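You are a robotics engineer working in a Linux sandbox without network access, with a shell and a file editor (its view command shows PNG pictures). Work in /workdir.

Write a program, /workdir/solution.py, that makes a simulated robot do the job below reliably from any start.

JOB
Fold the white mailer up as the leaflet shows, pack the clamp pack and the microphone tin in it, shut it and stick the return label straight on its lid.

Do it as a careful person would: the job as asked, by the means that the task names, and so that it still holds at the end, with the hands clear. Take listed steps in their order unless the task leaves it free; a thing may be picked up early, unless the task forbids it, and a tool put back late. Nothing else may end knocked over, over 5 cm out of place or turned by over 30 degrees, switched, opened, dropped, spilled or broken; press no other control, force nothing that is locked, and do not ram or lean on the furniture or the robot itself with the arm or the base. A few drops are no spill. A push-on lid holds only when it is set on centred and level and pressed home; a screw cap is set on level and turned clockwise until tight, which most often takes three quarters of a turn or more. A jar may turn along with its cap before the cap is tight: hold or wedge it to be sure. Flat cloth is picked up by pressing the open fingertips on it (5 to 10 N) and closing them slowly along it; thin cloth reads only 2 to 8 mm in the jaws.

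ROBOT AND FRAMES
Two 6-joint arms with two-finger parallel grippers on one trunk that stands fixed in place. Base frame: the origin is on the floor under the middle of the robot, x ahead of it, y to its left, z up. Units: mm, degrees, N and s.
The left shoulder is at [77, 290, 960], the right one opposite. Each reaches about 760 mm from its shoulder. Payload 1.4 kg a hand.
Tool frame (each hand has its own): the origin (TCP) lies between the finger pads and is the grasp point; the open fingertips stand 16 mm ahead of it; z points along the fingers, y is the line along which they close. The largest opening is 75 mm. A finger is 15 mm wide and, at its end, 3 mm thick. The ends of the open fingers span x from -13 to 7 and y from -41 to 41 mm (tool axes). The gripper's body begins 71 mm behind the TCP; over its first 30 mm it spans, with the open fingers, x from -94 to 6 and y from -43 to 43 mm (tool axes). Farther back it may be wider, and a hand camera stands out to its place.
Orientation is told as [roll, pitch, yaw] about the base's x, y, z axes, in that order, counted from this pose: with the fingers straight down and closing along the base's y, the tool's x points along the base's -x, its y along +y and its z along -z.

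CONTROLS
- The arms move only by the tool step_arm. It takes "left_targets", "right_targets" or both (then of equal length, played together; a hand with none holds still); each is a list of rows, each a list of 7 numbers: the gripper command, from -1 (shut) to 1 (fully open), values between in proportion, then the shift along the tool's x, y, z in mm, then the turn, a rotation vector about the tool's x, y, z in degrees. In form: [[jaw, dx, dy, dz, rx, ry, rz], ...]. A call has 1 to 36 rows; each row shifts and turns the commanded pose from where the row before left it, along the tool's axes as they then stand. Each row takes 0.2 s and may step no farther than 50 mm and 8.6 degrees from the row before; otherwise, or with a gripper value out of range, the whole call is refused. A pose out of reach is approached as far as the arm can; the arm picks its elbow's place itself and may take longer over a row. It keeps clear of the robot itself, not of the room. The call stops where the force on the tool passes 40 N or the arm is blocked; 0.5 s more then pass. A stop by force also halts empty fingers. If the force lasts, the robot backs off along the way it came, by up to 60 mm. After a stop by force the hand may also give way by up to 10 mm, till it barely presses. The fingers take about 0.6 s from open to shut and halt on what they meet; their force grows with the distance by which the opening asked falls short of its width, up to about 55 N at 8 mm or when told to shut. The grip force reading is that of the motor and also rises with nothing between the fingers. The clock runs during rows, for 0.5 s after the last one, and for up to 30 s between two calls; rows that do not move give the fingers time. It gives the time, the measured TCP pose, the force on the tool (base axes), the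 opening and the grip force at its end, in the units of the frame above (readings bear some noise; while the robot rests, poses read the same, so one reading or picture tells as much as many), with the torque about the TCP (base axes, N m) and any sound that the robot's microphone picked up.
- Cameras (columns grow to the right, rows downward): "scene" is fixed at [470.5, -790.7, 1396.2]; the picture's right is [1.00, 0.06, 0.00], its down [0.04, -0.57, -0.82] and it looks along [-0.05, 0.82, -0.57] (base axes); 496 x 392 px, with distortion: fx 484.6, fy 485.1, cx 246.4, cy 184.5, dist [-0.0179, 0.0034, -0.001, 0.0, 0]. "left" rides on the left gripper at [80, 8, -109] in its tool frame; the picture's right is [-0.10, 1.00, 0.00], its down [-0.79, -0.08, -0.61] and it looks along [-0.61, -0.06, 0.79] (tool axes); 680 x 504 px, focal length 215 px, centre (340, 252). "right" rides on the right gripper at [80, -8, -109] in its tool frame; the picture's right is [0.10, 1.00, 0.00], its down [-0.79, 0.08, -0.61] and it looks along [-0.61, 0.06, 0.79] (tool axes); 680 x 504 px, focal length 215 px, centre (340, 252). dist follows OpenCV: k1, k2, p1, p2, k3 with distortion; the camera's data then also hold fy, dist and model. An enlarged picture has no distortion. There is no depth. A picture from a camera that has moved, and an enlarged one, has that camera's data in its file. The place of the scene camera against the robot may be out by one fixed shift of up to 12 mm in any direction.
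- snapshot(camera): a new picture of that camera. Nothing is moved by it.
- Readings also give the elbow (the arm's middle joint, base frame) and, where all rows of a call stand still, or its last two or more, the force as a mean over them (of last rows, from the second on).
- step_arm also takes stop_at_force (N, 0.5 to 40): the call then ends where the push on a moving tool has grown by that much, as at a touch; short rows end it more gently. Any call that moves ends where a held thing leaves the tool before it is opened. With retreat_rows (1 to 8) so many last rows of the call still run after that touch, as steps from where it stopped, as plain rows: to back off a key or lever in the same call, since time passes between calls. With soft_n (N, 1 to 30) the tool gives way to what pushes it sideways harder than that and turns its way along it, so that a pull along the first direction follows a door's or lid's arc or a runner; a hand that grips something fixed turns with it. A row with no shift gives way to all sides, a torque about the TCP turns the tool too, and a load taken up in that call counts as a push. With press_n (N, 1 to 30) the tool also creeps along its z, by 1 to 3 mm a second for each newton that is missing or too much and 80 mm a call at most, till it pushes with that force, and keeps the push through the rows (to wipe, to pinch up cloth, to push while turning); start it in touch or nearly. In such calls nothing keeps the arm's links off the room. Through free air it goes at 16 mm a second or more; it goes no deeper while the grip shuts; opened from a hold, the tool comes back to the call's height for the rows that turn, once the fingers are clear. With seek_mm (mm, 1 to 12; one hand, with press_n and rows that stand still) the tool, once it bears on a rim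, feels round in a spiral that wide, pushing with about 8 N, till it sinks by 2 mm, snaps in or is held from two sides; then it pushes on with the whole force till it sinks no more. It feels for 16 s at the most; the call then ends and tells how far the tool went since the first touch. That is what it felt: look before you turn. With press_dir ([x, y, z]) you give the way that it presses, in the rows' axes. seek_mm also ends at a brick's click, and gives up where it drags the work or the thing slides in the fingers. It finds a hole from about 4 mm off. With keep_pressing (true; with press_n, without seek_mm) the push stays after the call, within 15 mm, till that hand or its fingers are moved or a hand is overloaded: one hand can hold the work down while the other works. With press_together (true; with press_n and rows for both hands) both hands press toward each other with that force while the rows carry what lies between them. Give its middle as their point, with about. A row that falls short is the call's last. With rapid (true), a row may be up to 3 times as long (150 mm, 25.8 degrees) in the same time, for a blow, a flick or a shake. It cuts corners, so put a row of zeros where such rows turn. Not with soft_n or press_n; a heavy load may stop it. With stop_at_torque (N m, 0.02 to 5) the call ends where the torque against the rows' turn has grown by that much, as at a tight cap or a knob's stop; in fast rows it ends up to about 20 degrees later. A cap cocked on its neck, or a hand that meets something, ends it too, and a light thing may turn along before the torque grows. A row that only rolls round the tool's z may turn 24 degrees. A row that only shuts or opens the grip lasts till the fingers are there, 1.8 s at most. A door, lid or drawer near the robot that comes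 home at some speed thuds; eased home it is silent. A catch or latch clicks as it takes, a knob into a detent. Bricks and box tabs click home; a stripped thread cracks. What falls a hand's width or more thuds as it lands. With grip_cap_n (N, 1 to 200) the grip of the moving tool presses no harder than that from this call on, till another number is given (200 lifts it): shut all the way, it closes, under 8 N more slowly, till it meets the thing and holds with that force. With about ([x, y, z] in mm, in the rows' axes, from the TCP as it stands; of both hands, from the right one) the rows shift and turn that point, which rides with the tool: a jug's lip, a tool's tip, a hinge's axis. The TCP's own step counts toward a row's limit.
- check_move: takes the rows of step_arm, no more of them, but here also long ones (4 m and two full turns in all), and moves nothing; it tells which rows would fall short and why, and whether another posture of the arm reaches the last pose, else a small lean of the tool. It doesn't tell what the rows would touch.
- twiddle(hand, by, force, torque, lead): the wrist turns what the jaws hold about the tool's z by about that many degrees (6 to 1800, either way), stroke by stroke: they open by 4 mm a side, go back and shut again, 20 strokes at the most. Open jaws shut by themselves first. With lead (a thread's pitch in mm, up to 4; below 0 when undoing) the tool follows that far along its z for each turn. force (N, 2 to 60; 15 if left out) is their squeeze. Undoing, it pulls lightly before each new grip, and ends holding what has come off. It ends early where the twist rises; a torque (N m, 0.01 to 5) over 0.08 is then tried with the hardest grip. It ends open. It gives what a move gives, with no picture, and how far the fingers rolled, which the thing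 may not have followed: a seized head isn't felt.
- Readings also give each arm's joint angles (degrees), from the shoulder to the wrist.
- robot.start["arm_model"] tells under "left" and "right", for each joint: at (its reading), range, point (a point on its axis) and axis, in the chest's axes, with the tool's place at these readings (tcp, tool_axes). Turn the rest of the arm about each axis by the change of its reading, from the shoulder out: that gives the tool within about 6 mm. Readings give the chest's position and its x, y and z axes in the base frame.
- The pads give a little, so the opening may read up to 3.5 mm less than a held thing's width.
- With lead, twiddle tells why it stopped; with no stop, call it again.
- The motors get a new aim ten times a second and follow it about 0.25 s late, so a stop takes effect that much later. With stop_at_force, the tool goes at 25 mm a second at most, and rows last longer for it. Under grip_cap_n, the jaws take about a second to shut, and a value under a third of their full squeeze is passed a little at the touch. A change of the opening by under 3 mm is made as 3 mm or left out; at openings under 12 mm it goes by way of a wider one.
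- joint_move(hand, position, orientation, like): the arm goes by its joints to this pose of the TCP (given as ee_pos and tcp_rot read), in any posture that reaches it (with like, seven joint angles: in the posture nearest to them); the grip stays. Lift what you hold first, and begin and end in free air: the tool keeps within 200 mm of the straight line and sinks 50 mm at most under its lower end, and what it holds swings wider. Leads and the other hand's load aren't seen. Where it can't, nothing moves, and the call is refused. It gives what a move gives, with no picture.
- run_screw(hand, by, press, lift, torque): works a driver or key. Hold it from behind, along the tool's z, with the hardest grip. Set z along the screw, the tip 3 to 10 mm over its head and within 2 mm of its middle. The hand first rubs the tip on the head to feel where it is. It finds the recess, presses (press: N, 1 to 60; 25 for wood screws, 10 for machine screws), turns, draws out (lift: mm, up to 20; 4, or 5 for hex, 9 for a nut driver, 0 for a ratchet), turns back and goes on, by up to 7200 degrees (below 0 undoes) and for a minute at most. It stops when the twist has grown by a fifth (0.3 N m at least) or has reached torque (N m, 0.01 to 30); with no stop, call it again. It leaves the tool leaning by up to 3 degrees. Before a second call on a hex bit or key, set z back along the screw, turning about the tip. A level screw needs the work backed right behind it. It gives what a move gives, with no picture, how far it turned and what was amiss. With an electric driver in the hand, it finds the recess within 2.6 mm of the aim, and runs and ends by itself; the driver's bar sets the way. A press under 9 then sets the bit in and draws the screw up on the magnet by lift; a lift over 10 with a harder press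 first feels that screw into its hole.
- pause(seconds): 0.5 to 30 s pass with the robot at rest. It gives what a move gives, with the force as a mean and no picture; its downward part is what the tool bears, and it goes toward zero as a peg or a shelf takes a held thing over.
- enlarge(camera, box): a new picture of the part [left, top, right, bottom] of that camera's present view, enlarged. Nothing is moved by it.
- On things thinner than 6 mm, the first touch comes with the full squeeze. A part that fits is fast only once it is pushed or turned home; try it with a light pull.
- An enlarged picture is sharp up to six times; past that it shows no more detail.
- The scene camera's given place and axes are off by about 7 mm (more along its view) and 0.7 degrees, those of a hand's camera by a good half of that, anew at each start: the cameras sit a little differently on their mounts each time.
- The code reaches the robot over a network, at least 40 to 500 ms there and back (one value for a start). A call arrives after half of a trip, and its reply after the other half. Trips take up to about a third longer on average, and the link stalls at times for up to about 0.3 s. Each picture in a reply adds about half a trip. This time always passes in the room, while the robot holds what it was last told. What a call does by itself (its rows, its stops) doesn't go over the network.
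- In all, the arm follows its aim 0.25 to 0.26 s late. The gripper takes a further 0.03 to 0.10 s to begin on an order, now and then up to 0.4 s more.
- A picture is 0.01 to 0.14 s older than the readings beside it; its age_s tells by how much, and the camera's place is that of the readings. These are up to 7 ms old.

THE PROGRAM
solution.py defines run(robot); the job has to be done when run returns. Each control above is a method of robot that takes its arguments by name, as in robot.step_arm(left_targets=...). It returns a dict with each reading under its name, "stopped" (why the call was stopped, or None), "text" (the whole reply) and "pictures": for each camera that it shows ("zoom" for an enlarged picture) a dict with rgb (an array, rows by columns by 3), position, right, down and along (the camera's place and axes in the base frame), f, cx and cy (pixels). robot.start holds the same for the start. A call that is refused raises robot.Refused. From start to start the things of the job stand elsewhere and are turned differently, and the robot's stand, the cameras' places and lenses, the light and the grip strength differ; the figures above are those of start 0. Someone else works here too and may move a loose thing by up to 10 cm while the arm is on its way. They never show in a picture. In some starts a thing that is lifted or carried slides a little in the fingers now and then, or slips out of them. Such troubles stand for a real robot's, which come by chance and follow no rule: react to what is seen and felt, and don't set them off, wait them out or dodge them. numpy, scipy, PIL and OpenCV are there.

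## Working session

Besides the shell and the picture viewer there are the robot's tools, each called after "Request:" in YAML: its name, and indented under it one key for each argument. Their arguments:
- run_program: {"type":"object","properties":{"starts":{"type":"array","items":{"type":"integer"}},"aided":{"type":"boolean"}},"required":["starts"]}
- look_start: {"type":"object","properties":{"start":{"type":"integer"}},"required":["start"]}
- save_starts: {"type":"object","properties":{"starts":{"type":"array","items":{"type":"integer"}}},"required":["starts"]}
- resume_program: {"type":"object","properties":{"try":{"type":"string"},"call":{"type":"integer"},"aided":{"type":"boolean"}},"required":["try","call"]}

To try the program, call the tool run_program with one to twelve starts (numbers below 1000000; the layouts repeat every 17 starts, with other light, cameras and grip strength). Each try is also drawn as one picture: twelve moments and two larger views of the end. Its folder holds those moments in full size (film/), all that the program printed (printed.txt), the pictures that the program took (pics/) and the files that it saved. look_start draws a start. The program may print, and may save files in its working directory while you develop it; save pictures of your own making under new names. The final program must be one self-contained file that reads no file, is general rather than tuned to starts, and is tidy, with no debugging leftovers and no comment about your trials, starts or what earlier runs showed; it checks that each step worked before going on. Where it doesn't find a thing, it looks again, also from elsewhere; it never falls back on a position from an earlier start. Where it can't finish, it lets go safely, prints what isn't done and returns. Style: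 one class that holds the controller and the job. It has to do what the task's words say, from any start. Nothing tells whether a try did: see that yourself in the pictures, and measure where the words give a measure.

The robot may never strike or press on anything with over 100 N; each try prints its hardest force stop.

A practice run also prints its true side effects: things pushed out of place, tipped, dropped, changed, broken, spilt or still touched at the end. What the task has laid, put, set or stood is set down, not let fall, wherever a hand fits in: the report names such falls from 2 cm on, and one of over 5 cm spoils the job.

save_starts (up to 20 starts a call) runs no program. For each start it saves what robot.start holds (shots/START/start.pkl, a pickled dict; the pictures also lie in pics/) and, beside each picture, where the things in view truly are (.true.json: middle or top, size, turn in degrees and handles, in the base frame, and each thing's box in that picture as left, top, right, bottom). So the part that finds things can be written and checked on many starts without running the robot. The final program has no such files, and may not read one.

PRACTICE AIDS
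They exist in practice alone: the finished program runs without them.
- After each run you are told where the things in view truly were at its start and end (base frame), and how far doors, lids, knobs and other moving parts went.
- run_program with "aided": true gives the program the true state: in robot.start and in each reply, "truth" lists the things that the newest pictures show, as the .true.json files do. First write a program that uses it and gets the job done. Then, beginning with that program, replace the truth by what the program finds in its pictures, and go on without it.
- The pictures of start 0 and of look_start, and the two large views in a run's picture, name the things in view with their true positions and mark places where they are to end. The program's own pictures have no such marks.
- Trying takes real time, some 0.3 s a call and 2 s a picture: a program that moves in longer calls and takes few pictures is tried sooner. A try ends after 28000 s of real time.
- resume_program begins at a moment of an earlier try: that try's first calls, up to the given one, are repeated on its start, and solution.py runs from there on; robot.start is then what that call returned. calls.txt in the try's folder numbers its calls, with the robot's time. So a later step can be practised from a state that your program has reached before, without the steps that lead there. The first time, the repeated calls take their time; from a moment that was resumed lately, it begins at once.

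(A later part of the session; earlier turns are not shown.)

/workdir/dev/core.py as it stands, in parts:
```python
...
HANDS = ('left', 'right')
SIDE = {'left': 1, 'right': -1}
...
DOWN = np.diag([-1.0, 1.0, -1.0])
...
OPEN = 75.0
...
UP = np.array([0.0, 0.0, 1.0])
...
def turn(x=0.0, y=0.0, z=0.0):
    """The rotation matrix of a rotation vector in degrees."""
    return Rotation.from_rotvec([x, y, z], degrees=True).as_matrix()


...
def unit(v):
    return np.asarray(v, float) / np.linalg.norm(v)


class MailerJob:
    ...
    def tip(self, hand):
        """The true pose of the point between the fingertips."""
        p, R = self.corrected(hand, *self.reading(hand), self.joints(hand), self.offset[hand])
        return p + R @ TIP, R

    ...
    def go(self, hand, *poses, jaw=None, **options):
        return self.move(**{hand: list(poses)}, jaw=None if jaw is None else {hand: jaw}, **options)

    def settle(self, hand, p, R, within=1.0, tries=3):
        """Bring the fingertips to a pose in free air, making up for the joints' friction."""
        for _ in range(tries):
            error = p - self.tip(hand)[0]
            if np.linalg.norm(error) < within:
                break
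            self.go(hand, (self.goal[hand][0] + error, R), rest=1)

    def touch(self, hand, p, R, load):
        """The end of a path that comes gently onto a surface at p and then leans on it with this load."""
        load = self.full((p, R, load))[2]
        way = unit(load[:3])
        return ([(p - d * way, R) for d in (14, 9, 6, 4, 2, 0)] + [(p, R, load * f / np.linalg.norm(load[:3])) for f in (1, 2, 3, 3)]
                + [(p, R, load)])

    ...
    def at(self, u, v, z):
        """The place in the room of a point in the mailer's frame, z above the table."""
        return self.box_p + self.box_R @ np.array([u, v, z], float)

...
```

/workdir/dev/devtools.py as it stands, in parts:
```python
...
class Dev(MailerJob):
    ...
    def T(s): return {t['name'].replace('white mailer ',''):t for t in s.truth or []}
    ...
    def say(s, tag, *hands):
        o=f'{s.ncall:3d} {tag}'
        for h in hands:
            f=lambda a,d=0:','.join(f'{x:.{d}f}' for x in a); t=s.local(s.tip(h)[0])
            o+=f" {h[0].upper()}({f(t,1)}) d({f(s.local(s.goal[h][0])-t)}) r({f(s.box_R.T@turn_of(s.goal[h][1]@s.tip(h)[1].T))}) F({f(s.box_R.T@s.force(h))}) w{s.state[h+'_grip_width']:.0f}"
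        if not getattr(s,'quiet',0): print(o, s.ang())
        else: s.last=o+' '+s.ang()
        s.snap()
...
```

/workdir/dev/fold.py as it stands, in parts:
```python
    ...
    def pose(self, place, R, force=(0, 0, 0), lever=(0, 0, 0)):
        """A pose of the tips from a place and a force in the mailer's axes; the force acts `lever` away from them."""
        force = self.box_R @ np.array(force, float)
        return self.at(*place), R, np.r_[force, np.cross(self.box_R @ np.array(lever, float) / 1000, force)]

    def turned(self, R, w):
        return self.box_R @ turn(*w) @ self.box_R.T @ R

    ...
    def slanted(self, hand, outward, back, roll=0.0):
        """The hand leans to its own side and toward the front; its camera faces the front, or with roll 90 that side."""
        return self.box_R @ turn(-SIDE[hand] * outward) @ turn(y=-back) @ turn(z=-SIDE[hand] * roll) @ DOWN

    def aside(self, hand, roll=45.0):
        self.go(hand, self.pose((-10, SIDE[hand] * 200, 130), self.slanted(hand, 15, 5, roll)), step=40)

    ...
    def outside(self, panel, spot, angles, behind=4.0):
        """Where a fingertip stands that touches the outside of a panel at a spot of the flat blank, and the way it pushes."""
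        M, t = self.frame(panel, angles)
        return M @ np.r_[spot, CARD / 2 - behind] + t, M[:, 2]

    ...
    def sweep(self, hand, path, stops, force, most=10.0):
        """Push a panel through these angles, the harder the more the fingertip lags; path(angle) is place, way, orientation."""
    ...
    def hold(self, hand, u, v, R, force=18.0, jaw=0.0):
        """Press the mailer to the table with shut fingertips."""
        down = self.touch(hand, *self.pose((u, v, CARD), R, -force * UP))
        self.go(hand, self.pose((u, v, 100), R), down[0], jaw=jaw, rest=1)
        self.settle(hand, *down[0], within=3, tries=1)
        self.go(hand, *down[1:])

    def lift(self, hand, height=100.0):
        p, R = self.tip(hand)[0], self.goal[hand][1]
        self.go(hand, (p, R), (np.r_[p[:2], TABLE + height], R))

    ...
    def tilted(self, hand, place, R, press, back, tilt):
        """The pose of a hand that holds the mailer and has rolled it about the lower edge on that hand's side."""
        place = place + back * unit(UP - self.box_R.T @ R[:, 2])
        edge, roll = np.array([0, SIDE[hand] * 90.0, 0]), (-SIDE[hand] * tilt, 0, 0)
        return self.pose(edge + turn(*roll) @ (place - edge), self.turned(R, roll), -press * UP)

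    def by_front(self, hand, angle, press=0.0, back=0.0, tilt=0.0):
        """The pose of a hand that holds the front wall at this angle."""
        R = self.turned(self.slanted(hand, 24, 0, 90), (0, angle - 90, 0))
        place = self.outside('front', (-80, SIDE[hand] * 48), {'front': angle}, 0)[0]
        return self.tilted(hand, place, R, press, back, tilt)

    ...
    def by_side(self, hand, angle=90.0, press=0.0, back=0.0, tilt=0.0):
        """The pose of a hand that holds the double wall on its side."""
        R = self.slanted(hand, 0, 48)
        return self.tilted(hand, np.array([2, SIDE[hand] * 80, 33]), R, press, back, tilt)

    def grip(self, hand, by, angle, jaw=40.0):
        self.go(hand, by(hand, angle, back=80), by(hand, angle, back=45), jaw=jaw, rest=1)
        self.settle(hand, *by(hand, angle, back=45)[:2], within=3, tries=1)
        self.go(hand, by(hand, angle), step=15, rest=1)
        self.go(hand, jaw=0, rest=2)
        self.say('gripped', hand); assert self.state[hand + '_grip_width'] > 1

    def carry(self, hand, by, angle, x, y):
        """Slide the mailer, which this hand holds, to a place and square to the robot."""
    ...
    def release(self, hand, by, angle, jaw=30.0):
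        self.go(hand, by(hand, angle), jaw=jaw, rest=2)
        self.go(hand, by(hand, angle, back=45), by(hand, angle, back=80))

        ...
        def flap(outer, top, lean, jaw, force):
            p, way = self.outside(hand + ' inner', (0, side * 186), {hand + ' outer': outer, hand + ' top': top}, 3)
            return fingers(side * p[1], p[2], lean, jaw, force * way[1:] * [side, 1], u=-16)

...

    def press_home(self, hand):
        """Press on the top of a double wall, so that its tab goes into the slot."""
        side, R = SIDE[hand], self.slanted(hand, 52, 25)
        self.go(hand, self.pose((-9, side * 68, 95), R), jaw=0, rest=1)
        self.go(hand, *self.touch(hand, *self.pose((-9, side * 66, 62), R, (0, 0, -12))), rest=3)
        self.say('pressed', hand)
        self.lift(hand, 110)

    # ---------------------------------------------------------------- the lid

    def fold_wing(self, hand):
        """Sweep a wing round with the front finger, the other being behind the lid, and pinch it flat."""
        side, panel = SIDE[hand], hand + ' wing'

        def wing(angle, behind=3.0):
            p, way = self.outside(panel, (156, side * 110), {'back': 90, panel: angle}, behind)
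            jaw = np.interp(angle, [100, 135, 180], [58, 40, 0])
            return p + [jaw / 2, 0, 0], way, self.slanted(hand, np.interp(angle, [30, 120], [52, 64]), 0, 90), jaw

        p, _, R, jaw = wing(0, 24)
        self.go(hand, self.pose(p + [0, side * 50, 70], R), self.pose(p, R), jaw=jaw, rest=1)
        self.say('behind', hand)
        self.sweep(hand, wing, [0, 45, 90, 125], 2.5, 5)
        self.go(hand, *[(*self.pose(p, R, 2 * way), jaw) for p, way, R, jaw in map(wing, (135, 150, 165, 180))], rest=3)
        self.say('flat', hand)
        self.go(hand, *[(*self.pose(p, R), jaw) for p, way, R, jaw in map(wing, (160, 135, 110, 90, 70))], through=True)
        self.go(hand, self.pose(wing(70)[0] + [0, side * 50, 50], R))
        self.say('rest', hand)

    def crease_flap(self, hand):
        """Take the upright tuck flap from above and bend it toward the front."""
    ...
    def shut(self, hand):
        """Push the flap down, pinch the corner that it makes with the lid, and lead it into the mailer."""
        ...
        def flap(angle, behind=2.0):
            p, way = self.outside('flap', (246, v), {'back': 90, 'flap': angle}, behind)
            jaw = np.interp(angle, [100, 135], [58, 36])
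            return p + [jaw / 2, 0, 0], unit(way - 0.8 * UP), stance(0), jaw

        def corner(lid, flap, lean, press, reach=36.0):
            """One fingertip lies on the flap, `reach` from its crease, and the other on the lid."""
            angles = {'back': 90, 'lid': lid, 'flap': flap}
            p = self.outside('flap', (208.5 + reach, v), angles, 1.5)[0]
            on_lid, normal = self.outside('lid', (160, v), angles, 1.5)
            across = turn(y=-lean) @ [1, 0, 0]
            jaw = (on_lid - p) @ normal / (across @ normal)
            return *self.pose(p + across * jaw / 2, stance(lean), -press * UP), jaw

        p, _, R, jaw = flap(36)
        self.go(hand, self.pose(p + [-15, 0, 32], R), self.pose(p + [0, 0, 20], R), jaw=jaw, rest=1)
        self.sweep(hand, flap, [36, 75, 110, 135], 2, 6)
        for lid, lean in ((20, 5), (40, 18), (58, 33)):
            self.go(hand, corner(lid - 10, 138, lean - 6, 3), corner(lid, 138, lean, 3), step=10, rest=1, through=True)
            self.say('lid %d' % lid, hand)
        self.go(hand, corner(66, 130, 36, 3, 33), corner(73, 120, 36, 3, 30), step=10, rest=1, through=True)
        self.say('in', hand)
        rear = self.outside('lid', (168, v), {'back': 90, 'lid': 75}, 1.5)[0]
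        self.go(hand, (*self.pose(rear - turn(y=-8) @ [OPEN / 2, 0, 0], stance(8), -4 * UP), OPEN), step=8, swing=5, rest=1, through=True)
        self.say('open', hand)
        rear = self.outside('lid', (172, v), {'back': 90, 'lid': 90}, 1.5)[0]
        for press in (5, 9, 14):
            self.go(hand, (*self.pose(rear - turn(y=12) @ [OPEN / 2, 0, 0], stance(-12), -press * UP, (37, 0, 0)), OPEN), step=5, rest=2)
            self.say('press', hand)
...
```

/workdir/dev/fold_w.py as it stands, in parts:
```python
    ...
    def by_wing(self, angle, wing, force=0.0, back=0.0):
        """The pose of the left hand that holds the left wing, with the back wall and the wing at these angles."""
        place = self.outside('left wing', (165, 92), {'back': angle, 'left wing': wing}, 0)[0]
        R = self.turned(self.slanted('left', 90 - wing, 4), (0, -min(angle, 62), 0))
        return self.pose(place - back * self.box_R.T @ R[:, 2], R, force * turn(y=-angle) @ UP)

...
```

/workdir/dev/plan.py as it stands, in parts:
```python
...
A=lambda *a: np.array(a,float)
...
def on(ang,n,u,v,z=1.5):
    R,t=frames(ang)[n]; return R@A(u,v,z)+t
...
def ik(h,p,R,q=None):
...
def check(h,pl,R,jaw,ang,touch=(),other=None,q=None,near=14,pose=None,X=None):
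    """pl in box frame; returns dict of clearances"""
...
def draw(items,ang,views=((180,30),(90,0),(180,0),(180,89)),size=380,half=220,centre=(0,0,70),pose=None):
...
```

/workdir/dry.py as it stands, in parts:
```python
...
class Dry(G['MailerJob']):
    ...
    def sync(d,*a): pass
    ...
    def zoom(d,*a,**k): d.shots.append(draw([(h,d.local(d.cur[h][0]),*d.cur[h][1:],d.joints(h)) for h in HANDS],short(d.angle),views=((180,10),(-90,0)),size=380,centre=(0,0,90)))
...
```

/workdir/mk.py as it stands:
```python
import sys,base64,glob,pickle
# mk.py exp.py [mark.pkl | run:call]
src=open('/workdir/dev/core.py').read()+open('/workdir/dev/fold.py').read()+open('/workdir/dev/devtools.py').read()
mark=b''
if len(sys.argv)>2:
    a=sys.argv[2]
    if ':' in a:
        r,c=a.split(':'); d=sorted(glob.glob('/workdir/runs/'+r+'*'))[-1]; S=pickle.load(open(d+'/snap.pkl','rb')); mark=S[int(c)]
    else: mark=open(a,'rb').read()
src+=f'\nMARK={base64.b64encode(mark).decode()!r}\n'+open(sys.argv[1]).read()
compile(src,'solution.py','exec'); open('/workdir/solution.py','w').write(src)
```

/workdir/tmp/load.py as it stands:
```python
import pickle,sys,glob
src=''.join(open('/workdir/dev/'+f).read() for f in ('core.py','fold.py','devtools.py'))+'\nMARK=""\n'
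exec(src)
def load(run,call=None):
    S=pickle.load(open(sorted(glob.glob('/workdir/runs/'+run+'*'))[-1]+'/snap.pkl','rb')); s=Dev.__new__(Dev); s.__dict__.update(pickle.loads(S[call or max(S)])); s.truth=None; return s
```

View /workdir/tmp/a.jpg

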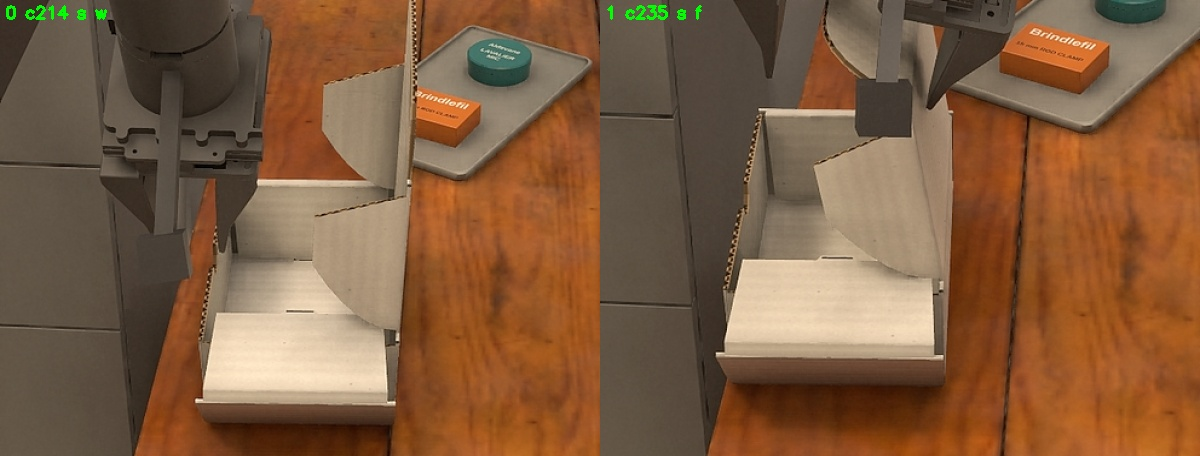

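```bash
cd /workdir
python3 - <<'E'
s=open('dev/fold.py').read()
a=s.index('    def press_home'); b=s.index('    # ---------------------------------------------------------------- the lid')
s=s[:a]+'''    def latch(self, hand):
        """Squeeze a double wall till its tab stands over the slot, and stroke it down."""
        R = self.slanted(hand, 1, 30)
        self.go(hand, self.pose((-9, SIDE[hand] * 80, 24), R), jaw=0, rest=4, grip_cap_n=22, through=True)
        self.say('squeezed', hand)
        self.go(hand, self.pose((-9, SIDE[hand] * 80, 16), R, (0, 0, -10)), rest=3, grip_cap_n=5, through=True)
        self.say('stroked', hand)
        self.go(hand, self.by_side(hand), jaw=30, rest=2, grip_cap_n=200)
        self.say('open', hand)

'''+s[b:]
s=s.replace("self.outside('flap', (246, v)","self.outside('flap', (237, v)").replace("jaw = np.interp(angle, [100, 135], [58, 36])","jaw = np.interp(angle, [100, 135], [46, 30])")
s=s.replace("""jaw=jaw, rest=1)
        self.sweep(hand, flap, [36, 75, 110, 135], 2, 6)""","""jaw=jaw, rest=1)
        self.settle(hand, *self.pose(p + [0, 0, 20], R)[:2], within=2, tries=2)
        self.go(hand, self.pose(p, R), step=10); self.say('on', hand)
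        self.sweep(hand, flap, [40, 75, 110, 135], 1.5, 7)""").replace("p, _, R, jaw = flap(36)","p, _, R, jaw = flap(40)").replace("reach=36.0","reach=29.0").replace("corner(66, 130, 36, 3, 33), corner(73, 120, 36, 3, 30)","corner(66, 130, 36, 3), corner(73, 120, 36, 3)")
s=s.replace("""            self.say('lid %d' % lid, hand)""","""            self.say('lid %d' % lid, hand); assert np.linalg.norm(self.goal[hand][0] - self.tip(hand)[0]) < 25""")
open('dev/fold.py','w').write(s)
E
cat > dev/e39.py <<'E'
def experiment(s):
    L,R=HANDS; s.quiet=0
    s.angle={'front':90,'back':90,**{h+k:a for h in HANDS for k,a in ((' front ear',90),(' back ear',90),(' outer',90),(' top',81),(' inner',99))}}
    s.sync(); s.latch(R); assert s.T()['right wall top']['now']>78
    s.quiet=1; s.go(R,s.by_side(R,back=80),s.pose((20,-150,150),s.slanted(R,35,20,45))); s.sync()
    s.fold_wing(R); s.angle['right wing']=90; s.aside(R,80); s.release(L,s.by_side,90); s.aside(L,0); s.sync(); s.grip(R,s.by_front,90); s.go(R,s.by_front(R,90,6)); s.sync()
    s.fold_wing(L); s.angle['left wing']=90; s.aside(L,0); s.release(R,s.by_front,90); s.sync()
    s.crease_flap(R); s.angle['flap']=90; s.sync(); s.quiet=0; s.say('creased'); s.shut(R); s.zoom(s.at(0,0,60),150,'f')
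E
python3 mk.py dev/e39.py 070:181
```

```text
(no output)
```

Request:
resume_program:
  try: "070_start0"
  call: 181
  aided: true

```text
start 0: the program ran to its end; ended at 348 s after 3 calls; force stops 0; side effects: ml box left side is still touched; ml box left inner is still touched; picture: runs/072_start0/film.png
truly, at the start (base frame, mm): white mailer middle [432.0, -7.0, 741.0], turned -121.0 degrees; clamp pack middle [454.0, 276.0, 752.0], turned -25.0 degrees; white mailer inside top [435.0, -9.0, 743.0], turned -121.0 degrees; microphone tin middle [500.0, 360.0, 752.0], turned -29.0 degrees; return label middle [460.0, -315.0, 815.0], turned -101.0 degrees; white mailer left front ear middle [417.0, 122.0, 741.0], turned to -0.0 degrees (shut 90.0, open 0.0); white mailer front wall middle [364.0, 35.0, 741.0], turned to 0.0 degrees (shut 90.0, open 0.0); white mailer right front ear middle [312.0, -54.0, 741.0], turned to -0.0 degrees (shut 90.0, open 0.0); white mailer right wall top middle [358.0, -130.0, 741.0], turned to -0.0 degrees (shut 90.0, open 0.0); white mailer right inner wall middle [342.0, -156.0, 741.0], turned to -0.0 degrees (shut 90.0, open 0.0); white mailer left outer wall middle [490.0, 89.0, 741.0], turned to -0.0 degrees (shut 90.0, open 0.0); white mailer right outer wall middle [374.0, -103.0, 741.0], turned to -0.0 degrees (shut 90.0, open 0.0); white mailer left wall top middle [506.0, 117.0, 741.0], turned to -0.0 degrees (shut 90.0, open 0.0); white mailer left inner wall middle [522.0, 143.0, 741.0], turned to -0.0 degrees (shut 90.0, open 0.0); white mailer right back ear middle [446.0, -135.0, 741.0], turned to 0.0 degrees (shut 90.0, open 0.0); loan tray middle [477.0, 318.0, 744.0], turned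 -29.0 degrees
truly, at the end (base frame, mm): white mailer middle [381.0, 44.0, 741.0], turned -89.0 degrees; clamp pack middle [454.0, 276.0, 752.0], turned -25.0 degrees; white mailer inside top [385.0, 44.0, 743.0], turned -89.0 degrees; microphone tin middle [500.0, 360.0, 752.0], turned -29.0 degrees; return label middle [460.0, -315.0, 815.0], turned -101.0 degrees; white mailer left inner wall middle [380.0, 121.0, 772.0], turned to 99.3 degrees (shut 90.0, open 0.0); white mailer right inner wall middle [382.0, -32.0, 772.0], turned to 101.1 degrees (shut 90.0, open 0.0); white mailer right outer wall middle [382.0, -40.0, 770.0], turned to 89.6 degrees (shut 90.0, open 0.0); white mailer left outer wall middle [380.0, 127.0, 770.0], turned to 90.4 degrees (shut 90.0, open 0.0); white mailer left wall top middle [380.0, 123.0, 799.0], turned to 81.1 degrees (shut 90.0, open 0.0); white mailer right front ear middle [352.0, -37.0, 769.0], turned to 89.4 degrees (shut 90.0, open 0.0); white mailer right wall top middle [382.0, -36.0, 799.0], turned to 78.0 degrees (shut 90.0, open 0.0); white mailer left front ear middle [350.0, 123.0, 769.0], turned to 89.9 degrees (shut 90.0, open 0.0); white mailer left back ear middle [410.0, 124.0, 770.0], turned to 89.9 degrees (shut 90.0, open 0.0); white mailer right back ear middle [412.0, -36.0, 770.0], turned to 89.4 degrees (shut 90.0, open 0.0); white mailer left lid wing middle [435.0, 137.0, 849.0], turned to 1.3 degrees (shut 90.0, open 0.0)
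truly, parts that move: white mailer left front ear turns from 90 (shut) to 0 (open) degrees: -0 at the start, -0 to 94.5 on the way, 89.9 at the end; white mailer front wall turns from 90 (shut) to 0 (open) degrees: 0 at the start, 0 to 90 on the way, 90 at the end; white mailer right front ear turns from 90 (shut) to 0 (open) degrees: -0 at the start, -0 to 97.8 on the way, 89.4 at the end; white mailer right wall top turns from 90 (shut) to 0 (open) degrees: -0 at the start, -0 to 98.7 on the way, 78 at the end; white mailer right inner wall turns from 90 (shut) to 0 (open) degrees: -0 at the start, -0 to 111.1 on the way, 101.1 at the end; white mailer left outer wall turns from 90 (shut) to 0 (open) degrees: -0 at the start, -0 to 90.6 on the way, 90.4 at the end; white mailer right outer wall turns from 90 (shut) to 0 (open) degrees: -0 at the start, -0 to 90.5 on the way, 89.6 at the end; white mailer left wall top turns from 90 (shut) to 0 (open) degrees: -0 at the start, -0 to 98.7 on the way, 81.1 at the end
182 squeezed R(-8.0,-80.4,28.6) d(-1,0,-5) r(-1,1,-0) F(1,3,3) w9 F=90 LFe=90 RFe=90 LBe=90 RBe=90 Lo=90 Ro=90 Lt=81 Rt=69 Li=99 Ri=111 |box 0,0,1 y0 t0
183 stroked R(-9.6,-80.3,25.8) d(1,0,-10) r(-1,1,-1) F(-2,0,18) w9 F=90 LFe=90 RFe=90 LBe=90 RBe=90 Lo=90 Ro=90 Lt=81 Rt=72 Li=99 Ri=109 |box 0,0,1 y0 t0
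184 open R(-2.1,-81.4,29.6) d(4,1,3) r(-2,-1,0) F(1,2,-1) w30 LFe=90 RFe=89 LBe=90 RBe=89 Lo=90 Ro=90 Lt=81 Rt=78 Li=99 Ri=101 Lw=1 |box 0,0,1 y0 t0
ERR  ['experiment:902']
```

```bash
cd /workdir && python3 - <<'E'
s=open('dev/fold.py').read()
s=s.replace('''    # ---------------------------------------------------------------- the lid''','''    def press_home(self, hand):
        """Press on the top of a double wall, so that its tab goes home in the slot."""
        side, R = SIDE[hand], self.slanted(hand, 52, 25)
        self.go(hand, self.by_side(hand, back=60), self.pose((-9, side * 68, 95), R), rest=1)
        self.go(hand, *self.touch(hand, *self.pose((-9, side * 66, 60), R, (0, 0, -12))), jaw=0, rest=3)
        self.say('pressed', hand)
        self.lift(hand, 110)

    # ---------------------------------------------------------------- the lid''')
open('dev/fold.py','w').write(s)
E
sed -i 's/s.sync(); s.latch(R);/s.sync(); s.press_home(R);/; s/s.go(R,s.by_side(R,back=80),s.pose/s.go(R,s.pose/' dev/e39.py; python3 mk.py dev/e39.py 072:184
```

```text
(no output)
```

Request:
resume_program:
  try: "072_start0"
  call: 184
  aided: true

```text
start 0: the program ran to its end; ended at 435 s after 46 calls; force stops 0; side effects: ml box on the floor; picture: runs/073_start0/film.png
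truly, at the start (base frame, mm): white mailer middle [432.0, -7.0, 741.0], turned -121.0 degrees; clamp pack middle [454.0, 276.0, 752.0], turned -25.0 degrees; white mailer inside top [435.0, -9.0, 743.0], turned -121.0 degrees; microphone tin middle [500.0, 360.0, 752.0], turned -29.0 degrees; return label middle [460.0, -315.0, 815.0], turned -101.0 degrees; white mailer left front ear middle [417.0, 122.0, 741.0], turned to -0.0 degrees (shut 90.0, open 0.0); white mailer front wall middle [364.0, 35.0, 741.0], turned to 0.0 degrees (shut 90.0, open 0.0); white mailer right front ear middle [312.0, -54.0, 741.0], turned to -0.0 degrees (shut 90.0, open 0.0); white mailer right wall top middle [358.0, -130.0, 741.0], turned to -0.0 degrees (shut 90.0, open 0.0); white mailer right inner wall middle [342.0, -156.0, 741.0], turned to -0.0 degrees (shut 90.0, open 0.0); white mailer left outer wall middle [490.0, 89.0, 741.0], turned to -0.0 degrees (shut 90.0, open 0.0); white mailer right outer wall middle [374.0, -103.0, 741.0], turned to -0.0 degrees (shut 90.0, open 0.0); white mailer left wall top middle [506.0, 117.0, 741.0], turned to -0.0 degrees (shut 90.0, open 0.0); white mailer left inner wall middle [522.0, 143.0, 741.0], turned to -0.0 degrees (shut 90.0, open 0.0); white mailer right back ear middle [446.0, -135.0, 741.0], turned to 0.0 degrees (shut 90.0, open 0.0); loan tray middle [477.0, 318.0, 744.0], turned -29.0 degrees
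truly, at the end (base frame, mm): white mailer middle [121.0, 59.0, 604.0], turned -66.0 degrees; clamp pack middle [454.0, 276.0, 752.0], turned -25.0 degrees; white mailer inside top [124.0, 61.0, 603.0], turned -66.0 degrees; microphone tin middle [500.0, 360.0, 752.0], turned -29.0 degrees; return label middle [460.0, -315.0, 815.0], turned -101.0 degrees; white mailer tuck flap middle [257.0, 95.0, 715.0], turned to 36.4 degrees (shut 90.0, open 0.0); loan tray middle [477.0, 318.0, 744.0], turned -29.0 degrees; white mailer right lid wing middle [240.0, 16.0, 650.0], turned to 77.2 degrees (shut 90.0, open 0.0); white mailer lid middle [222.0, 93.0, 653.0], turned to 0.5 degrees (shut 90.0, open 0.0); white mailer right wall top middle [190.0, -6.0, 631.0], turned to 89.1 degrees (shut 90.0, open 0.0); white mailer left lid wing middle [181.0, 171.0, 677.0], turned to 23.3 degrees (shut 90.0, open 0.0); white mailer right inner wall middle [171.0, -6.0, 611.0], turned to 90.2 degrees (shut 90.0, open 0.0); white mailer right outer wall middle [173.0, -12.0, 609.0], turned to 89.5 degrees (shut 90.0, open 0.0); white mailer front wall middle [106.0, 40.0, 658.0], turned to 90.1 degrees (shut 90.0, open 0.0); white mailer left wall top middle [126.0, 138.0, 663.0], turned to 80.9 degrees (shut 90.0, open 0.0); white mailer back wall middle [173.0, 84.0, 593.0], turned to 90.8 degrees (shut 90.0, open 0.0)
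truly, parts that move: white mailer left front ear turns from 90 (shut) to 0 (open) degrees: -0 at the start, -0 to 90 on the way, 89.5 at the end; white mailer front wall turns from 90 (shut) to 0 (open) degrees: 0 at the start, 0 to 91.3 on the way, 90.1 at the end; white mailer right front ear turns from 90 (shut) to 0 (open) degrees: -0 at the start, -0 to 89.9 on the way, 89.4 at the end; white mailer right wall top turns from 90 (shut) to 0 (open) degrees: -0 at the start, -0 to 89.1 on the way, 89.1 at the end; white mailer right inner wall turns from 90 (shut) to 0 (open) degrees: -0 at the start, -0 to 111.1 on the way, 90.2 at the end; white mailer left outer wall turns from 90 (shut) to 0 (open) degrees: -0 at the start, -0 to 90.4 on the way, 89.6 at the end; white mailer right outer wall turns from 90 (shut) to 0 (open) degrees: -0 at the start, -0 to 90 on the way, 89.5 at the end; white mailer left wall top turns from 90 (shut) to 0 (open) degrees: -0 at the start, -0 to 81.4 on the way, 80.9 at the end
   ! 186 heard: click
186 pressed R(-11.4,-69.6,55.2) d(2,4,5) r(-1,-1,0) F(2,1,10) w0 F=88 LFe=90 RFe=89 Lo=90 Ro=90 Lt=81 Rt=89 Li=99 Ri=90 Lw=1 Rw=1 |box 0,0,1 y0 t0
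221 creased lid=1 flap=40 LFe=90 Lo=90 Ro=90 Lt=81 Rt=89 Li=98 Ri=90 Lw=23 Rw=77 |box 0,0,1 y0 t0
224 on R(55.1,-13.7,179.6) d(2,4,2) r(-2,-1,-0) F(5,4,2) w46 B=90 lid=3 flap=44 LFe=90 Lo=90 Ro=90 Lt=81 Rt=89 Li=98 Ri=90 Lw=23 Rw=77 |box 0,0,1 y0 t0
227 sweep 135 3.4N lag 12 R(60.0,-16.7,160.6) d(-15,7,-21) r(-2,4,1) F(0,-3,8) w30 B=91 lid=1 flap=40 LFe=90 Lo=90 Lt=81 Rt=89 Li=98 Ri=90 Lw=23 Rw=77 |box -22,-1,7 y-4 t7
228 sweep 135 6.6N lag -15 R(59.2,-24.1,129.9) d(-14,14,10) r(0,2,1) F(0,-0,1) w30 B=91 lid=1 flap=40 Lo=90 Ro=90 Lt=81 Rt=89 Li=98 Ri=90 Lw=23 Rw=77 |box -23,-1,1 y-4 t0
229 lid 20 R(5.1,-19.9,113.2) d(11,10,14) r(1,-3,-0) F(3,2,-0) w22 B=91 lid=2 flap=40 RFe=89 Ro=90 Lt=81 Rt=89 Li=98 Ri=90 Lw=23 Rw=77 |box -43,1,7 y-9 t9
230 lid 40 R(-18.0,-23.8,92.7) d(14,14,17) r(1,-4,-0) F(3,2,-1) w25 B=91 lid=-2 flap=36 RFe=89 Ro=90 Lt=81 Rt=89 Ri=90 Lw=23 Rw=77 |box -215,7,-83 y11 t2
ERR  ['experiment:914', 'shut:796']
```

```bash
cd /workdir
cat > tr.py <<'E'
# tr.py run a b : tips per call
exec(open('/workdir/tmp/load.py').read())
run,a,b=sys.argv[1],int(sys.argv[2]),int(sys.argv[3]); last={}
for c in range(a,b+1):
    try: s=load(run,c)
    except KeyError: continue
    hs=[h for h in HANDS if h not in last or np.abs(last[h]-s.goal[h][0]).max()>0.1]; last={h:s.goal[h][0] for h in HANDS}; s.quiet=0; s.snap=lambda:0; s.ncall=c; s.say('',*hs)
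E
python3 tr.py 073 187 194; python3 tr.py 073 202 210;  python3 tr.py 071 204 208; grep -A1 'parts that' -r runs/073*/ 2>/dev/null | head -3
```

```text
187  L(0.9,80.4,30.1) d(1,-7,3) r(-1,-0,-0) F(-1,2,8) w9 R(-12.3,-73.2,101.5) d(1,4,8) r(-2,-1,0) F(0,1,-3) w0 
188  R(17.1,-152.8,143.1) d(3,3,7) r(-2,-1,-0) F(0,0,-2) w0 
189  R(105.3,-110.4,112.4) d(-1,0,-6) r(-2,1,-0) F(1,-1,1) w58 
190  R(55.3,-106.8,99.4) d(0,6,7) r(-1,-1,-0) F(5,-2,-1) w57 
191  R(41.2,-74.2,104.8) d(1,-0,1) r(-2,0,-0) F(2,-2,-0) w58 
192  R(46.8,-52.1,114.4) d(-6,-0,-8) r(-2,2,-0) F(-2,-1,2) w45 
193  R(48.4,-40.3,111.3) d(-0,7,-5) r(-2,-0,0) F(-2,-5,3) w6 
194  R(35.5,-88.2,99.1) d(10,1,7) r(-2,-2,-1) F(-2,2,-1) w58 
202  L(-10.2,200.6,131.0) d(0,-1,-1) r(-0,0,0) F(-3,-2,-0) w30 R(-51.1,-46.8,37.6) d(-0,-1,-8) r(-3,0,-0) F(0,-1,2) w40 
203  
204  
205  L(109.0,111.0,111.4) d(-5,-1,-5) r(0,1,1) F(1,1,1) w58 
206  L(61.1,104.2,102.3) d(-6,-3,4) r(-1,1,0) F(5,3,-1) w57 
207  L(59.9,81.1,106.7) d(-18,-6,-1) r(-1,4,0) F(5,5,-1) w57 
208  L(70.7,58.6,113.7) d(-30,-6,-8) r(-1,8,-0) F(1,4,0) w45 
209  L(63.1,39.0,112.0) d(-15,-6,-6) r(-0,4,-0) F(-3,2,0) w0 
210  L(55.1,85.1,109.7) d(-10,3,-4) r(1,3,1) F(-1,-1,-1) w58 
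204  L(109.5,112.7,111.1) d(-5,-3,-5) r(-0,1,0) F(0,0,1) w58 R(-55.0,-46.9,32.6) d(1,-1,-2) r(-2,0,-0) F(-2,-3,6) w2 
205  L(60.2,106.6,101.0) d(-5,-6,5) r(-1,0,1) F(3,3,-0) w57 
206  L(42.4,71.8,104.3) d(-0,3,2) r(0,0,1) F(3,2,-2) w58 
207  L(46.9,51.6,106.1) d(-6,1,0) r(0,2,1) F(2,2,-0) w45 
208  L(51.4,42.7,106.7) d(-3,-9,-1) r(-0,0,-1) F(-5,5,1) w6 
```

```bash
cd /workdir && python3 - <<'E'
s=open('dev/fold.py').read()
a=s.index('    def fold_wing')
s=s[:a]+'''    def by_wing(self, hand, angle, press=0.0, back=0.0):
        """The pose of a hand that holds a wing of the upright lid at this angle."""
        R = self.turned(self.slanted(hand, 52, 0, 90), (0, 0, SIDE[hand] * angle))
        place = self.outside(hand + ' wing', (163, SIDE[hand] * 92), {'back': 90, hand + ' wing': angle}, 0)[0]
        return self.tilted(hand, place, R, press, back, 0)

    def by_flap(self, hand, angle, press=0.0, back=0.0):
        """The pose of a hand that holds the tuck flap of the upright lid at this angle; the lid leans back as it bends."""
        lid = -0.14 * angle
        R = self.turned(self.slanted(hand, 24, 0, 90), (0, -angle - lid, 0))
        place = self.outside('flap', (225, SIDE[hand] * 25), {'back': 90, 'lid': lid, 'flap': angle}, 0)[0]
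        return self.tilted(hand, place, R, press, back, 0)

    def crease(self, hand, by, angle):
        """Take a flat panel between the fingers, bend it to this angle and let it spring back."""
        self.grip(hand, by, 0, 50)
        self.go(hand, *[by(hand, a) for a in np.linspace(0, angle, 10)], rest=1)
        self.say('bent', hand)
        self.go(hand, *[by(hand, a) for a in np.linspace(angle - 10, angle / 2, 4)])
        self.release(hand, by, angle / 2)
        self.say('rest', hand)

    def fold_wing(self, hand):
        """Push a creased wing round with the front finger, the other being behind the lid, and pinch it flat."""
        side = SIDE[hand]

        def finger(u, v, jaw, force=0.0):
            return *self.pose((u + jaw / 2, side * v, 110), self.slanted(hand, np.interp(v, [50, 100], [64, 52]), 0, 90), (0, -side * force, 0)), jaw

        p, R = finger(26, 120, 44)[:2]
        self.go(hand, (p + self.box_R @ [-5, side * 25, 35], R), finger(26, 120, 44), jaw=44, rest=1)
        self.settle(hand, p, R, within=2.5, tries=2)
        self.go(hand, finger(24, 85, 44, 0.5), finger(23, 65, 42, 2.5), finger(26, 45, 34, 2.5), step=12, rest=1)
        self.say('pushed', hand)
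        self.go(hand, finger(38, 36, 20, 1), finger(48, 34, 0), step=4, rest=3, through=True)
        self.say('flat', hand)
        self.go(hand, finger(30, 42, 30), finger(28, 70, 34), finger(28, 120, 34), step=15, through=True)
        self.go(hand, (p + self.box_R @ [0, side * 40, 45], R))
        self.say('rest', hand)

    def shut(self, hand, holder):
        """Push the flap down, pinch the corner that it makes with the lid, and lead it into the mailer."""
        v = SIDE[hand] * 20

        def stance(lean):
            return self.turned(self.slanted(hand, 28, 0, 90), (0, -lean, 0))

        def finger(u, z, jaw, force=0.0):
            return *self.pose((u + jaw / 2, v, z), stance(0), (0.25 * force, 0, -force)), jaw

        def corner(lid, flap, lean, press, reach=30.0):
            """One fingertip lies on the flap, `reach` from its crease, and the other on the lid."""
            angles = {'back': 90, 'lid': lid, 'flap': flap}
            p = self.outside('flap', (208.5 + reach, v), angles, 1.5)[0]
            on_lid, normal = self.outside('lid', (160, v), angles, 1.5)
            across = turn(y=-lean) @ [1, 0, 0]
            jaw = (on_lid - p) @ normal / (across @ normal)
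            return *self.pose(p + across * jaw / 2, stance(lean), -press * UP), jaw

        self.go(hand, finger(0, 222, 44), finger(26, 205, 44), rest=1)
        self.settle(hand, *finger(26, 205, 44)[:2], within=2, tries=2)
        self.go(hand, finger(26, 180, 44, 1), finger(28, 158, 44, 4), step=10, rest=1)
        self.say('down', hand)
        self.go(hand, finger(32, 135, 34, 5), finger(38, 128, 20, 3), step=8, rest=1, through=True)
        self.say('pinched', hand)
        self.go(hand, corner(5, 150, 0, 6), rest=1, through=True)
        self.release(holder, self.by_side, 90); self.aside(holder, 80); self.sync()
        for lid, lean in ((25, 10), (45, 26), (60, 38)):
            self.go(hand, corner(lid - 10, 150, lean - 7, 6), corner(lid, 150, lean, 6), step=10, rest=1, through=True)
            self.say('lid %d' % lid, hand); assert np.linalg.norm(self.goal[hand][0] - self.tip(hand)[0]) < 25 and self.state[hand + '_grip_width'] > 5; self.sync()
        self.go(hand, corner(68, 140, 40, 5), corner(74, 125, 38, 4), step=10, rest=1, through=True)
        self.say('in', hand)
        rear = self.outside('lid', (174, v), {'back': 90, 'lid': 76}, 1.5)[0]
        self.go(hand, (*self.pose(rear - turn(y=-8) @ [OPEN / 2, 0, 0], stance(8), -4 * UP), OPEN), step=8, swing=5, rest=1, through=True)
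        self.say('open', hand)
        rear = self.outside('lid', (178, v), {'back': 90, 'lid': 90}, 1.5)[0]
        for press in (5, 9, 14):
            self.go(hand, (*self.pose(rear - turn(y=12) @ [OPEN / 2, 0, 0], stance(-12), -press * UP, (37, 0, 0)), OPEN), step=5, rest=2)
            self.say('press', hand)
        self.lift(hand, 150)
        self.say('rest', hand)
'''
s=s.replace("np.array([2, SIDE[hand] * 80, 33])","np.array([self.along[hand], SIDE[hand] * 80, 33])")
open('dev/fold.py','w').write(s)
E
cat > dev/e39.py <<'E'
def experiment(s):
    L,R=HANDS; s.quiet=0; s.along={L:2,R:-18}
    s.angle={'front':90,'back':90,**{h+k:a for h in HANDS for k,a in ((' front ear',90),(' back ear',90),(' outer',90),(' top',81),(' inner',99))}}
    s.sync(); s.go(R,s.pose((20,-150,150),s.slanted(R,35,20,45)))
    s.crease(R,s.by_wing,102); s.sync(); s.fold_wing(R); s.angle['right wing']=90; s.sync(); s.quiet=1; s.aside(R,20); s.grip(R,s.by_side,90); s.go(R,s.by_side(R,90,6)); s.release(L,s.by_side,90); s.sync()
    s.go(L,s.pose((20,150,150),s.slanted(L,35,20,45))); s.crease(L,s.by_wing,102); s.sync(); s.fold_wing(L); s.angle['left wing']=90; s.sync()
    s.go(L,s.pose((40,130,230),s.slanted(L,40,0,90))); s.quiet=0; s.crease(L,s.by_flap,98); s.angle['flap']=90; s.sync(); s.shut(L,R); s.zoom(s.at(0,0,60),150,'f')
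E
python3 mk.py dev/e39.py 073:187 && sed 's/s.sync(); s.go(R,s.pose/s.go(L,s.by_side(L)); s.go(R,s.pose/' dev/e39.py > tmp/d.py && python3 dry.py tmp/d.py 380 43 0 12 | grep -v 'body:[RLf]'
```

```text
2 __init__:14 rjoint=11
8 crease:747 rarm=8
18 grip:594 rboard=-5
UNREACHABLE left crease:747 9
42 crease:749 larm=-7
50 shut release:612 rboard=-5
51 shut aside:433 rboard=0
calls 60
```

```bash
cd /workdir && cat > tmp/p10.py <<'E'
exec(open('dev/plan.py').read())
def sl(h,o,b,r=0): return turn(-SIDE[h]*o)@turn(y=-b)@turn(z=-SIDE[h]*r)@DOWN
base={n:90 for n in ('F','B','LFe','RFe','LBe','RBe','Lo','Ro','Lt','Rt','Li','Ri','Lw','Rw')}
h,o='left','right'
for x in (385,405):
  for y in (-10,20,45):
    s.box_p=A(x,y,740); out=f'{x} {y}:'
    Ro=sl(o,0,48); po=A(-12,-80,33); qo=ik(o,s.at(*po),Ro)[0]
    c=check(o,po+80*unit(UP-Ro[:,2]),Ro,40,base,touch=['Ro','Ri','Rt']); out+=f" hold j{c['joint']:.0f} b{c['board']:.0f} |"
    for v in (25,45):
      for ol in (12,24):
        r=[]
        for a in (0,50,75,95):
            ang={**base,'lid':-.14*a,'flap':a}; c=check(h,on(ang,'flap',225,v),turn(y=-.86*a)@sl(h,ol,0,90),3,ang,touch=['flap'],other=(o,po,Ro,9,qo)); r.append(c)
        out+=f" v{v}/o{ol} j{r[0]['joint']:.0f},{r[-1]['joint']:.0f} a{min(c['arm'] for c in r):.0f}"
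    print(out)
E
python3 tmp/p10.py
```

```text
385 -10: hold j35 b6 | v25/o12 j10,19 a-14 v25/o24 j25,11 a-14 v45/o12 j13,16 a-12 v45/o24 j26,8 a6
385 20: hold j41 b6 | v25/o12 j14,14 a-18 v25/o24 j26,6 a-16 v45/o12 j16,11 a-13 v45/o24 j26,4 a2
385 45: hold j47 b6 | v25/o12 j16,11 a-20 v25/o24 j26,3 a-17 v45/o12 j17,8 a-13 v45/o24 j26,0 a0
405 -10: hold j37 b26 | v25/o12 j3,20 a-14 v25/o24 j21,12 a-12 v45/o12 j8,17 a-10 v45/o24 j22,10 a8
405 20: hold j43 b26 | v25/o12 j9,16 a-15 v25/o24 j22,9 a-15 v45/o12 j12,13 a-12 v45/o24 j23,6 a5
405 45: hold j49 b26 | v25/o12 j12,12 a-18 v25/o24 j23,5 a-16 v45/o12 j14,10 a-13 v45/o24 j23,3 a2
```

```bash
cd /workdir && python3 - <<'E'
s=open('dev/fold.py').read()
s=s.replace("R = self.turned(self.slanted(hand, 24, 0, 90), (0, angle - 90, 0))","R = self.turned(self.slanted(hand, getattr(self, 'out', 24), 0, 90), (0, angle - 90, 0))")
s=s.replace("{'back': 90, 'lid': lid, 'flap': angle}, 0)[0]","{'back': 90, 'lid': lid, 'flap': angle}, 0)[0]").replace("(225, SIDE[hand] * 25)","(225, SIDE[hand] * 35)")
s=s.replace("self.release(holder, self.by_side, 90); self.aside(holder, 80)","self.release(holder, self.by_front, 90); self.aside(holder, 80)")
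open('dev/fold.py','w').write(s)
E
cat > dev/e39.py <<'E'
def experiment(s):
    L,R=HANDS; s.quiet=1; s.along={L:2,R:-18}
    s.angle={'front':90,'back':90,**{h+k:a for h in HANDS for k,a in ((' front ear',90),(' back ear',90),(' outer',90),(' top',81),(' inner',99))}}
    s.sync(); s.aside(R,80); s.carry(L,s.by_side,90,390,20); s.release(L,s.by_side,90); s.aside(L,45); s.sync(); s.grip(R,s.by_front,90); s.go(R,s.by_front(R,90,6)); s.sync(); s.quiet=0
    s.crease(L,s.by_wing,102); s.sync(); s.fold_wing(L); s.angle['left wing']=90; s.sync(); s.quiet=1; s.aside(L,80); s.release(R,s.by_front,90); s.aside(R,80); s.sync(); s.out=38
    s.grip(L,s.by_front,90); s.go(L,s.by_front(L,90,6)); s.sync()
    s.crease(R,s.by_wing,102); s.sync(); s.fold_wing(R); s.angle['right wing']=90; s.sync()
    s.go(R,s.pose((40,-130,225),s.slanted(R,40,0,90))); s.quiet=0; s.crease(R,s.by_flap,98); s.angle['flap']=90; s.sync(); s.shut(R,L); s.zoom(s.at(0,0,60),150,'f')
E
python3 mk.py dev/e39.py 073:187 && sed 's/s.sync(); s.aside(R,80); s.carry/s.go(L,s.by_side(L)); s.aside(R,80); s.carry/' dev/e39.py > tmp/d.py && python3 dry.py tmp/d.py 380 43 0 12 | grep -v 'body:[RLf]'
```

```text
2 __init__:14 rjoint=11
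16 crease:747 larm=9
46 crease grip:594 rjoint=9
50 crease:749 rarm=-4
calls 68
```

```bash
cd /workdir && cat > tmp/p10.py <<'E'
exec(open('dev/plan.py').read())
def sl(h,o,b,r=0): return turn(-SIDE[h]*o)@turn(y=-b)@turn(z=-SIDE[h]*r)@DOWN
base={n:90 for n in ('F','B','LFe','RFe','LBe','RBe','Lo','Ro','Lt','Rt','Li','Ri','Lw','Rw')}
h,o='right','left'; s.box_p=A(390,20,740)
for hl,hv in ((38,48),(45,55)):
    Ro=sl(o,hl,0,90); po=A(-51,hv,30); qo=ik(o,s.at(*po),Ro)[0]; out=f'{hl}'
    for v in (35,48):
      for ol in (24,32):
        r=[]
        for a in (0,50,75,85,98):
            ang={**base,'lid':-.14*a,'flap':a}; pl=on(ang,'flap',225,-v); R=turn(y=-.86*a)@sl(h,ol,0,90); c=check(h,pl,R,3,ang,touch=['flap'],other=(o,po,Ro,3,qo)); r.append(c)
        out+=f" | v{v}/o{ol} j{r[0]['joint']:.0f},{r[-1]['joint']:.0f} a"+','.join(f"{c['arm']:.0f}" for c in r)
        if (hl,v,ol)==(38,35,24): cv2.imwrite('tmp/a.png',draw([(h,pl,R,3,c['q']),(o,po,Ro,3,qo)],ang,views=((180,0),(180,89),(90,0)),half=300,centre=(-60,0,150)))
    print(out)
E
python3 tmp/p10.py
```

```text
38 | v35/o24 j24,5 a51,42,9,-3,-5 | v35/o32 j33,2 a67,48,22,10,7 | v48/o24 j24,4 a62,47,19,7,5 | v48/o32 j33,-1 a78,52,32,21,20
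45 | v35/o24 j24,5 a81,46,24,13,13 | v35/o32 j33,2 a86,53,37,28,28 | v48/o24 j24,4 a85,50,33,26,26 | v48/o32 j33,-1 a90,61,47,41,41
```

View /workdir/tmp/a.png

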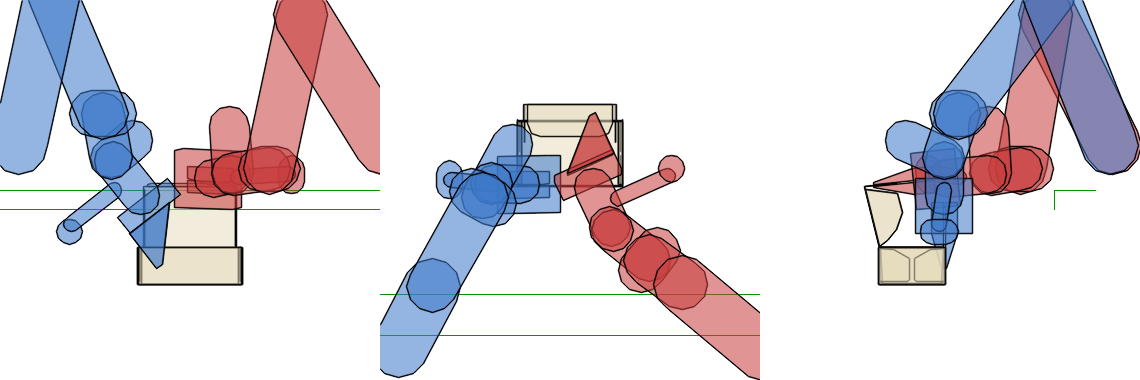

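```bash
cd /workdir && python3 - <<'E'
s=open('dev/fold.py').read()
s=s.replace("place = self.outside('front', (-80, SIDE[hand] * 48), {'front': angle}, 0)[0]","place = self.outside('front', (-80, SIDE[hand] * 48) if getattr(self, 'out', 24) < 30 else (-86, SIDE[hand] * 41), {'front': angle}, 0)[0]")
s=s.replace("(225, SIDE[hand] * 35)","(225, SIDE[hand] * 46)").replace("R = self.turned(self.slanted(hand, 24, 0, 90), (0, -angle - lid, 0))","R = self.turned(self.slanted(hand, 30, 0, 90), (0, -angle - lid, 0))")
open('dev/fold.py','w').write(s)
E
sed -i 's/390,20)/388,42)/; s/s.out=38/s.out=42/; s/by_flap,98/by_flap,92/' dev/e39.py
python3 mk.py dev/e39.py 073:187 && sed 's/s.sync(); s.aside(R,80); s.carry/s.go(L,s.by_side(L)); s.aside(R,80); s.carry/' dev/e39.py > tmp/d.py && python3 dry.py tmp/d.py 380 43 0 12 | sed 's/ [lr]body:\(Rw\|Lw\|flap\)=[-0-9]*//' | grep '[=U]'
```

```text
2 __init__:14 rjoint=11
16 crease:747 larm=9
```

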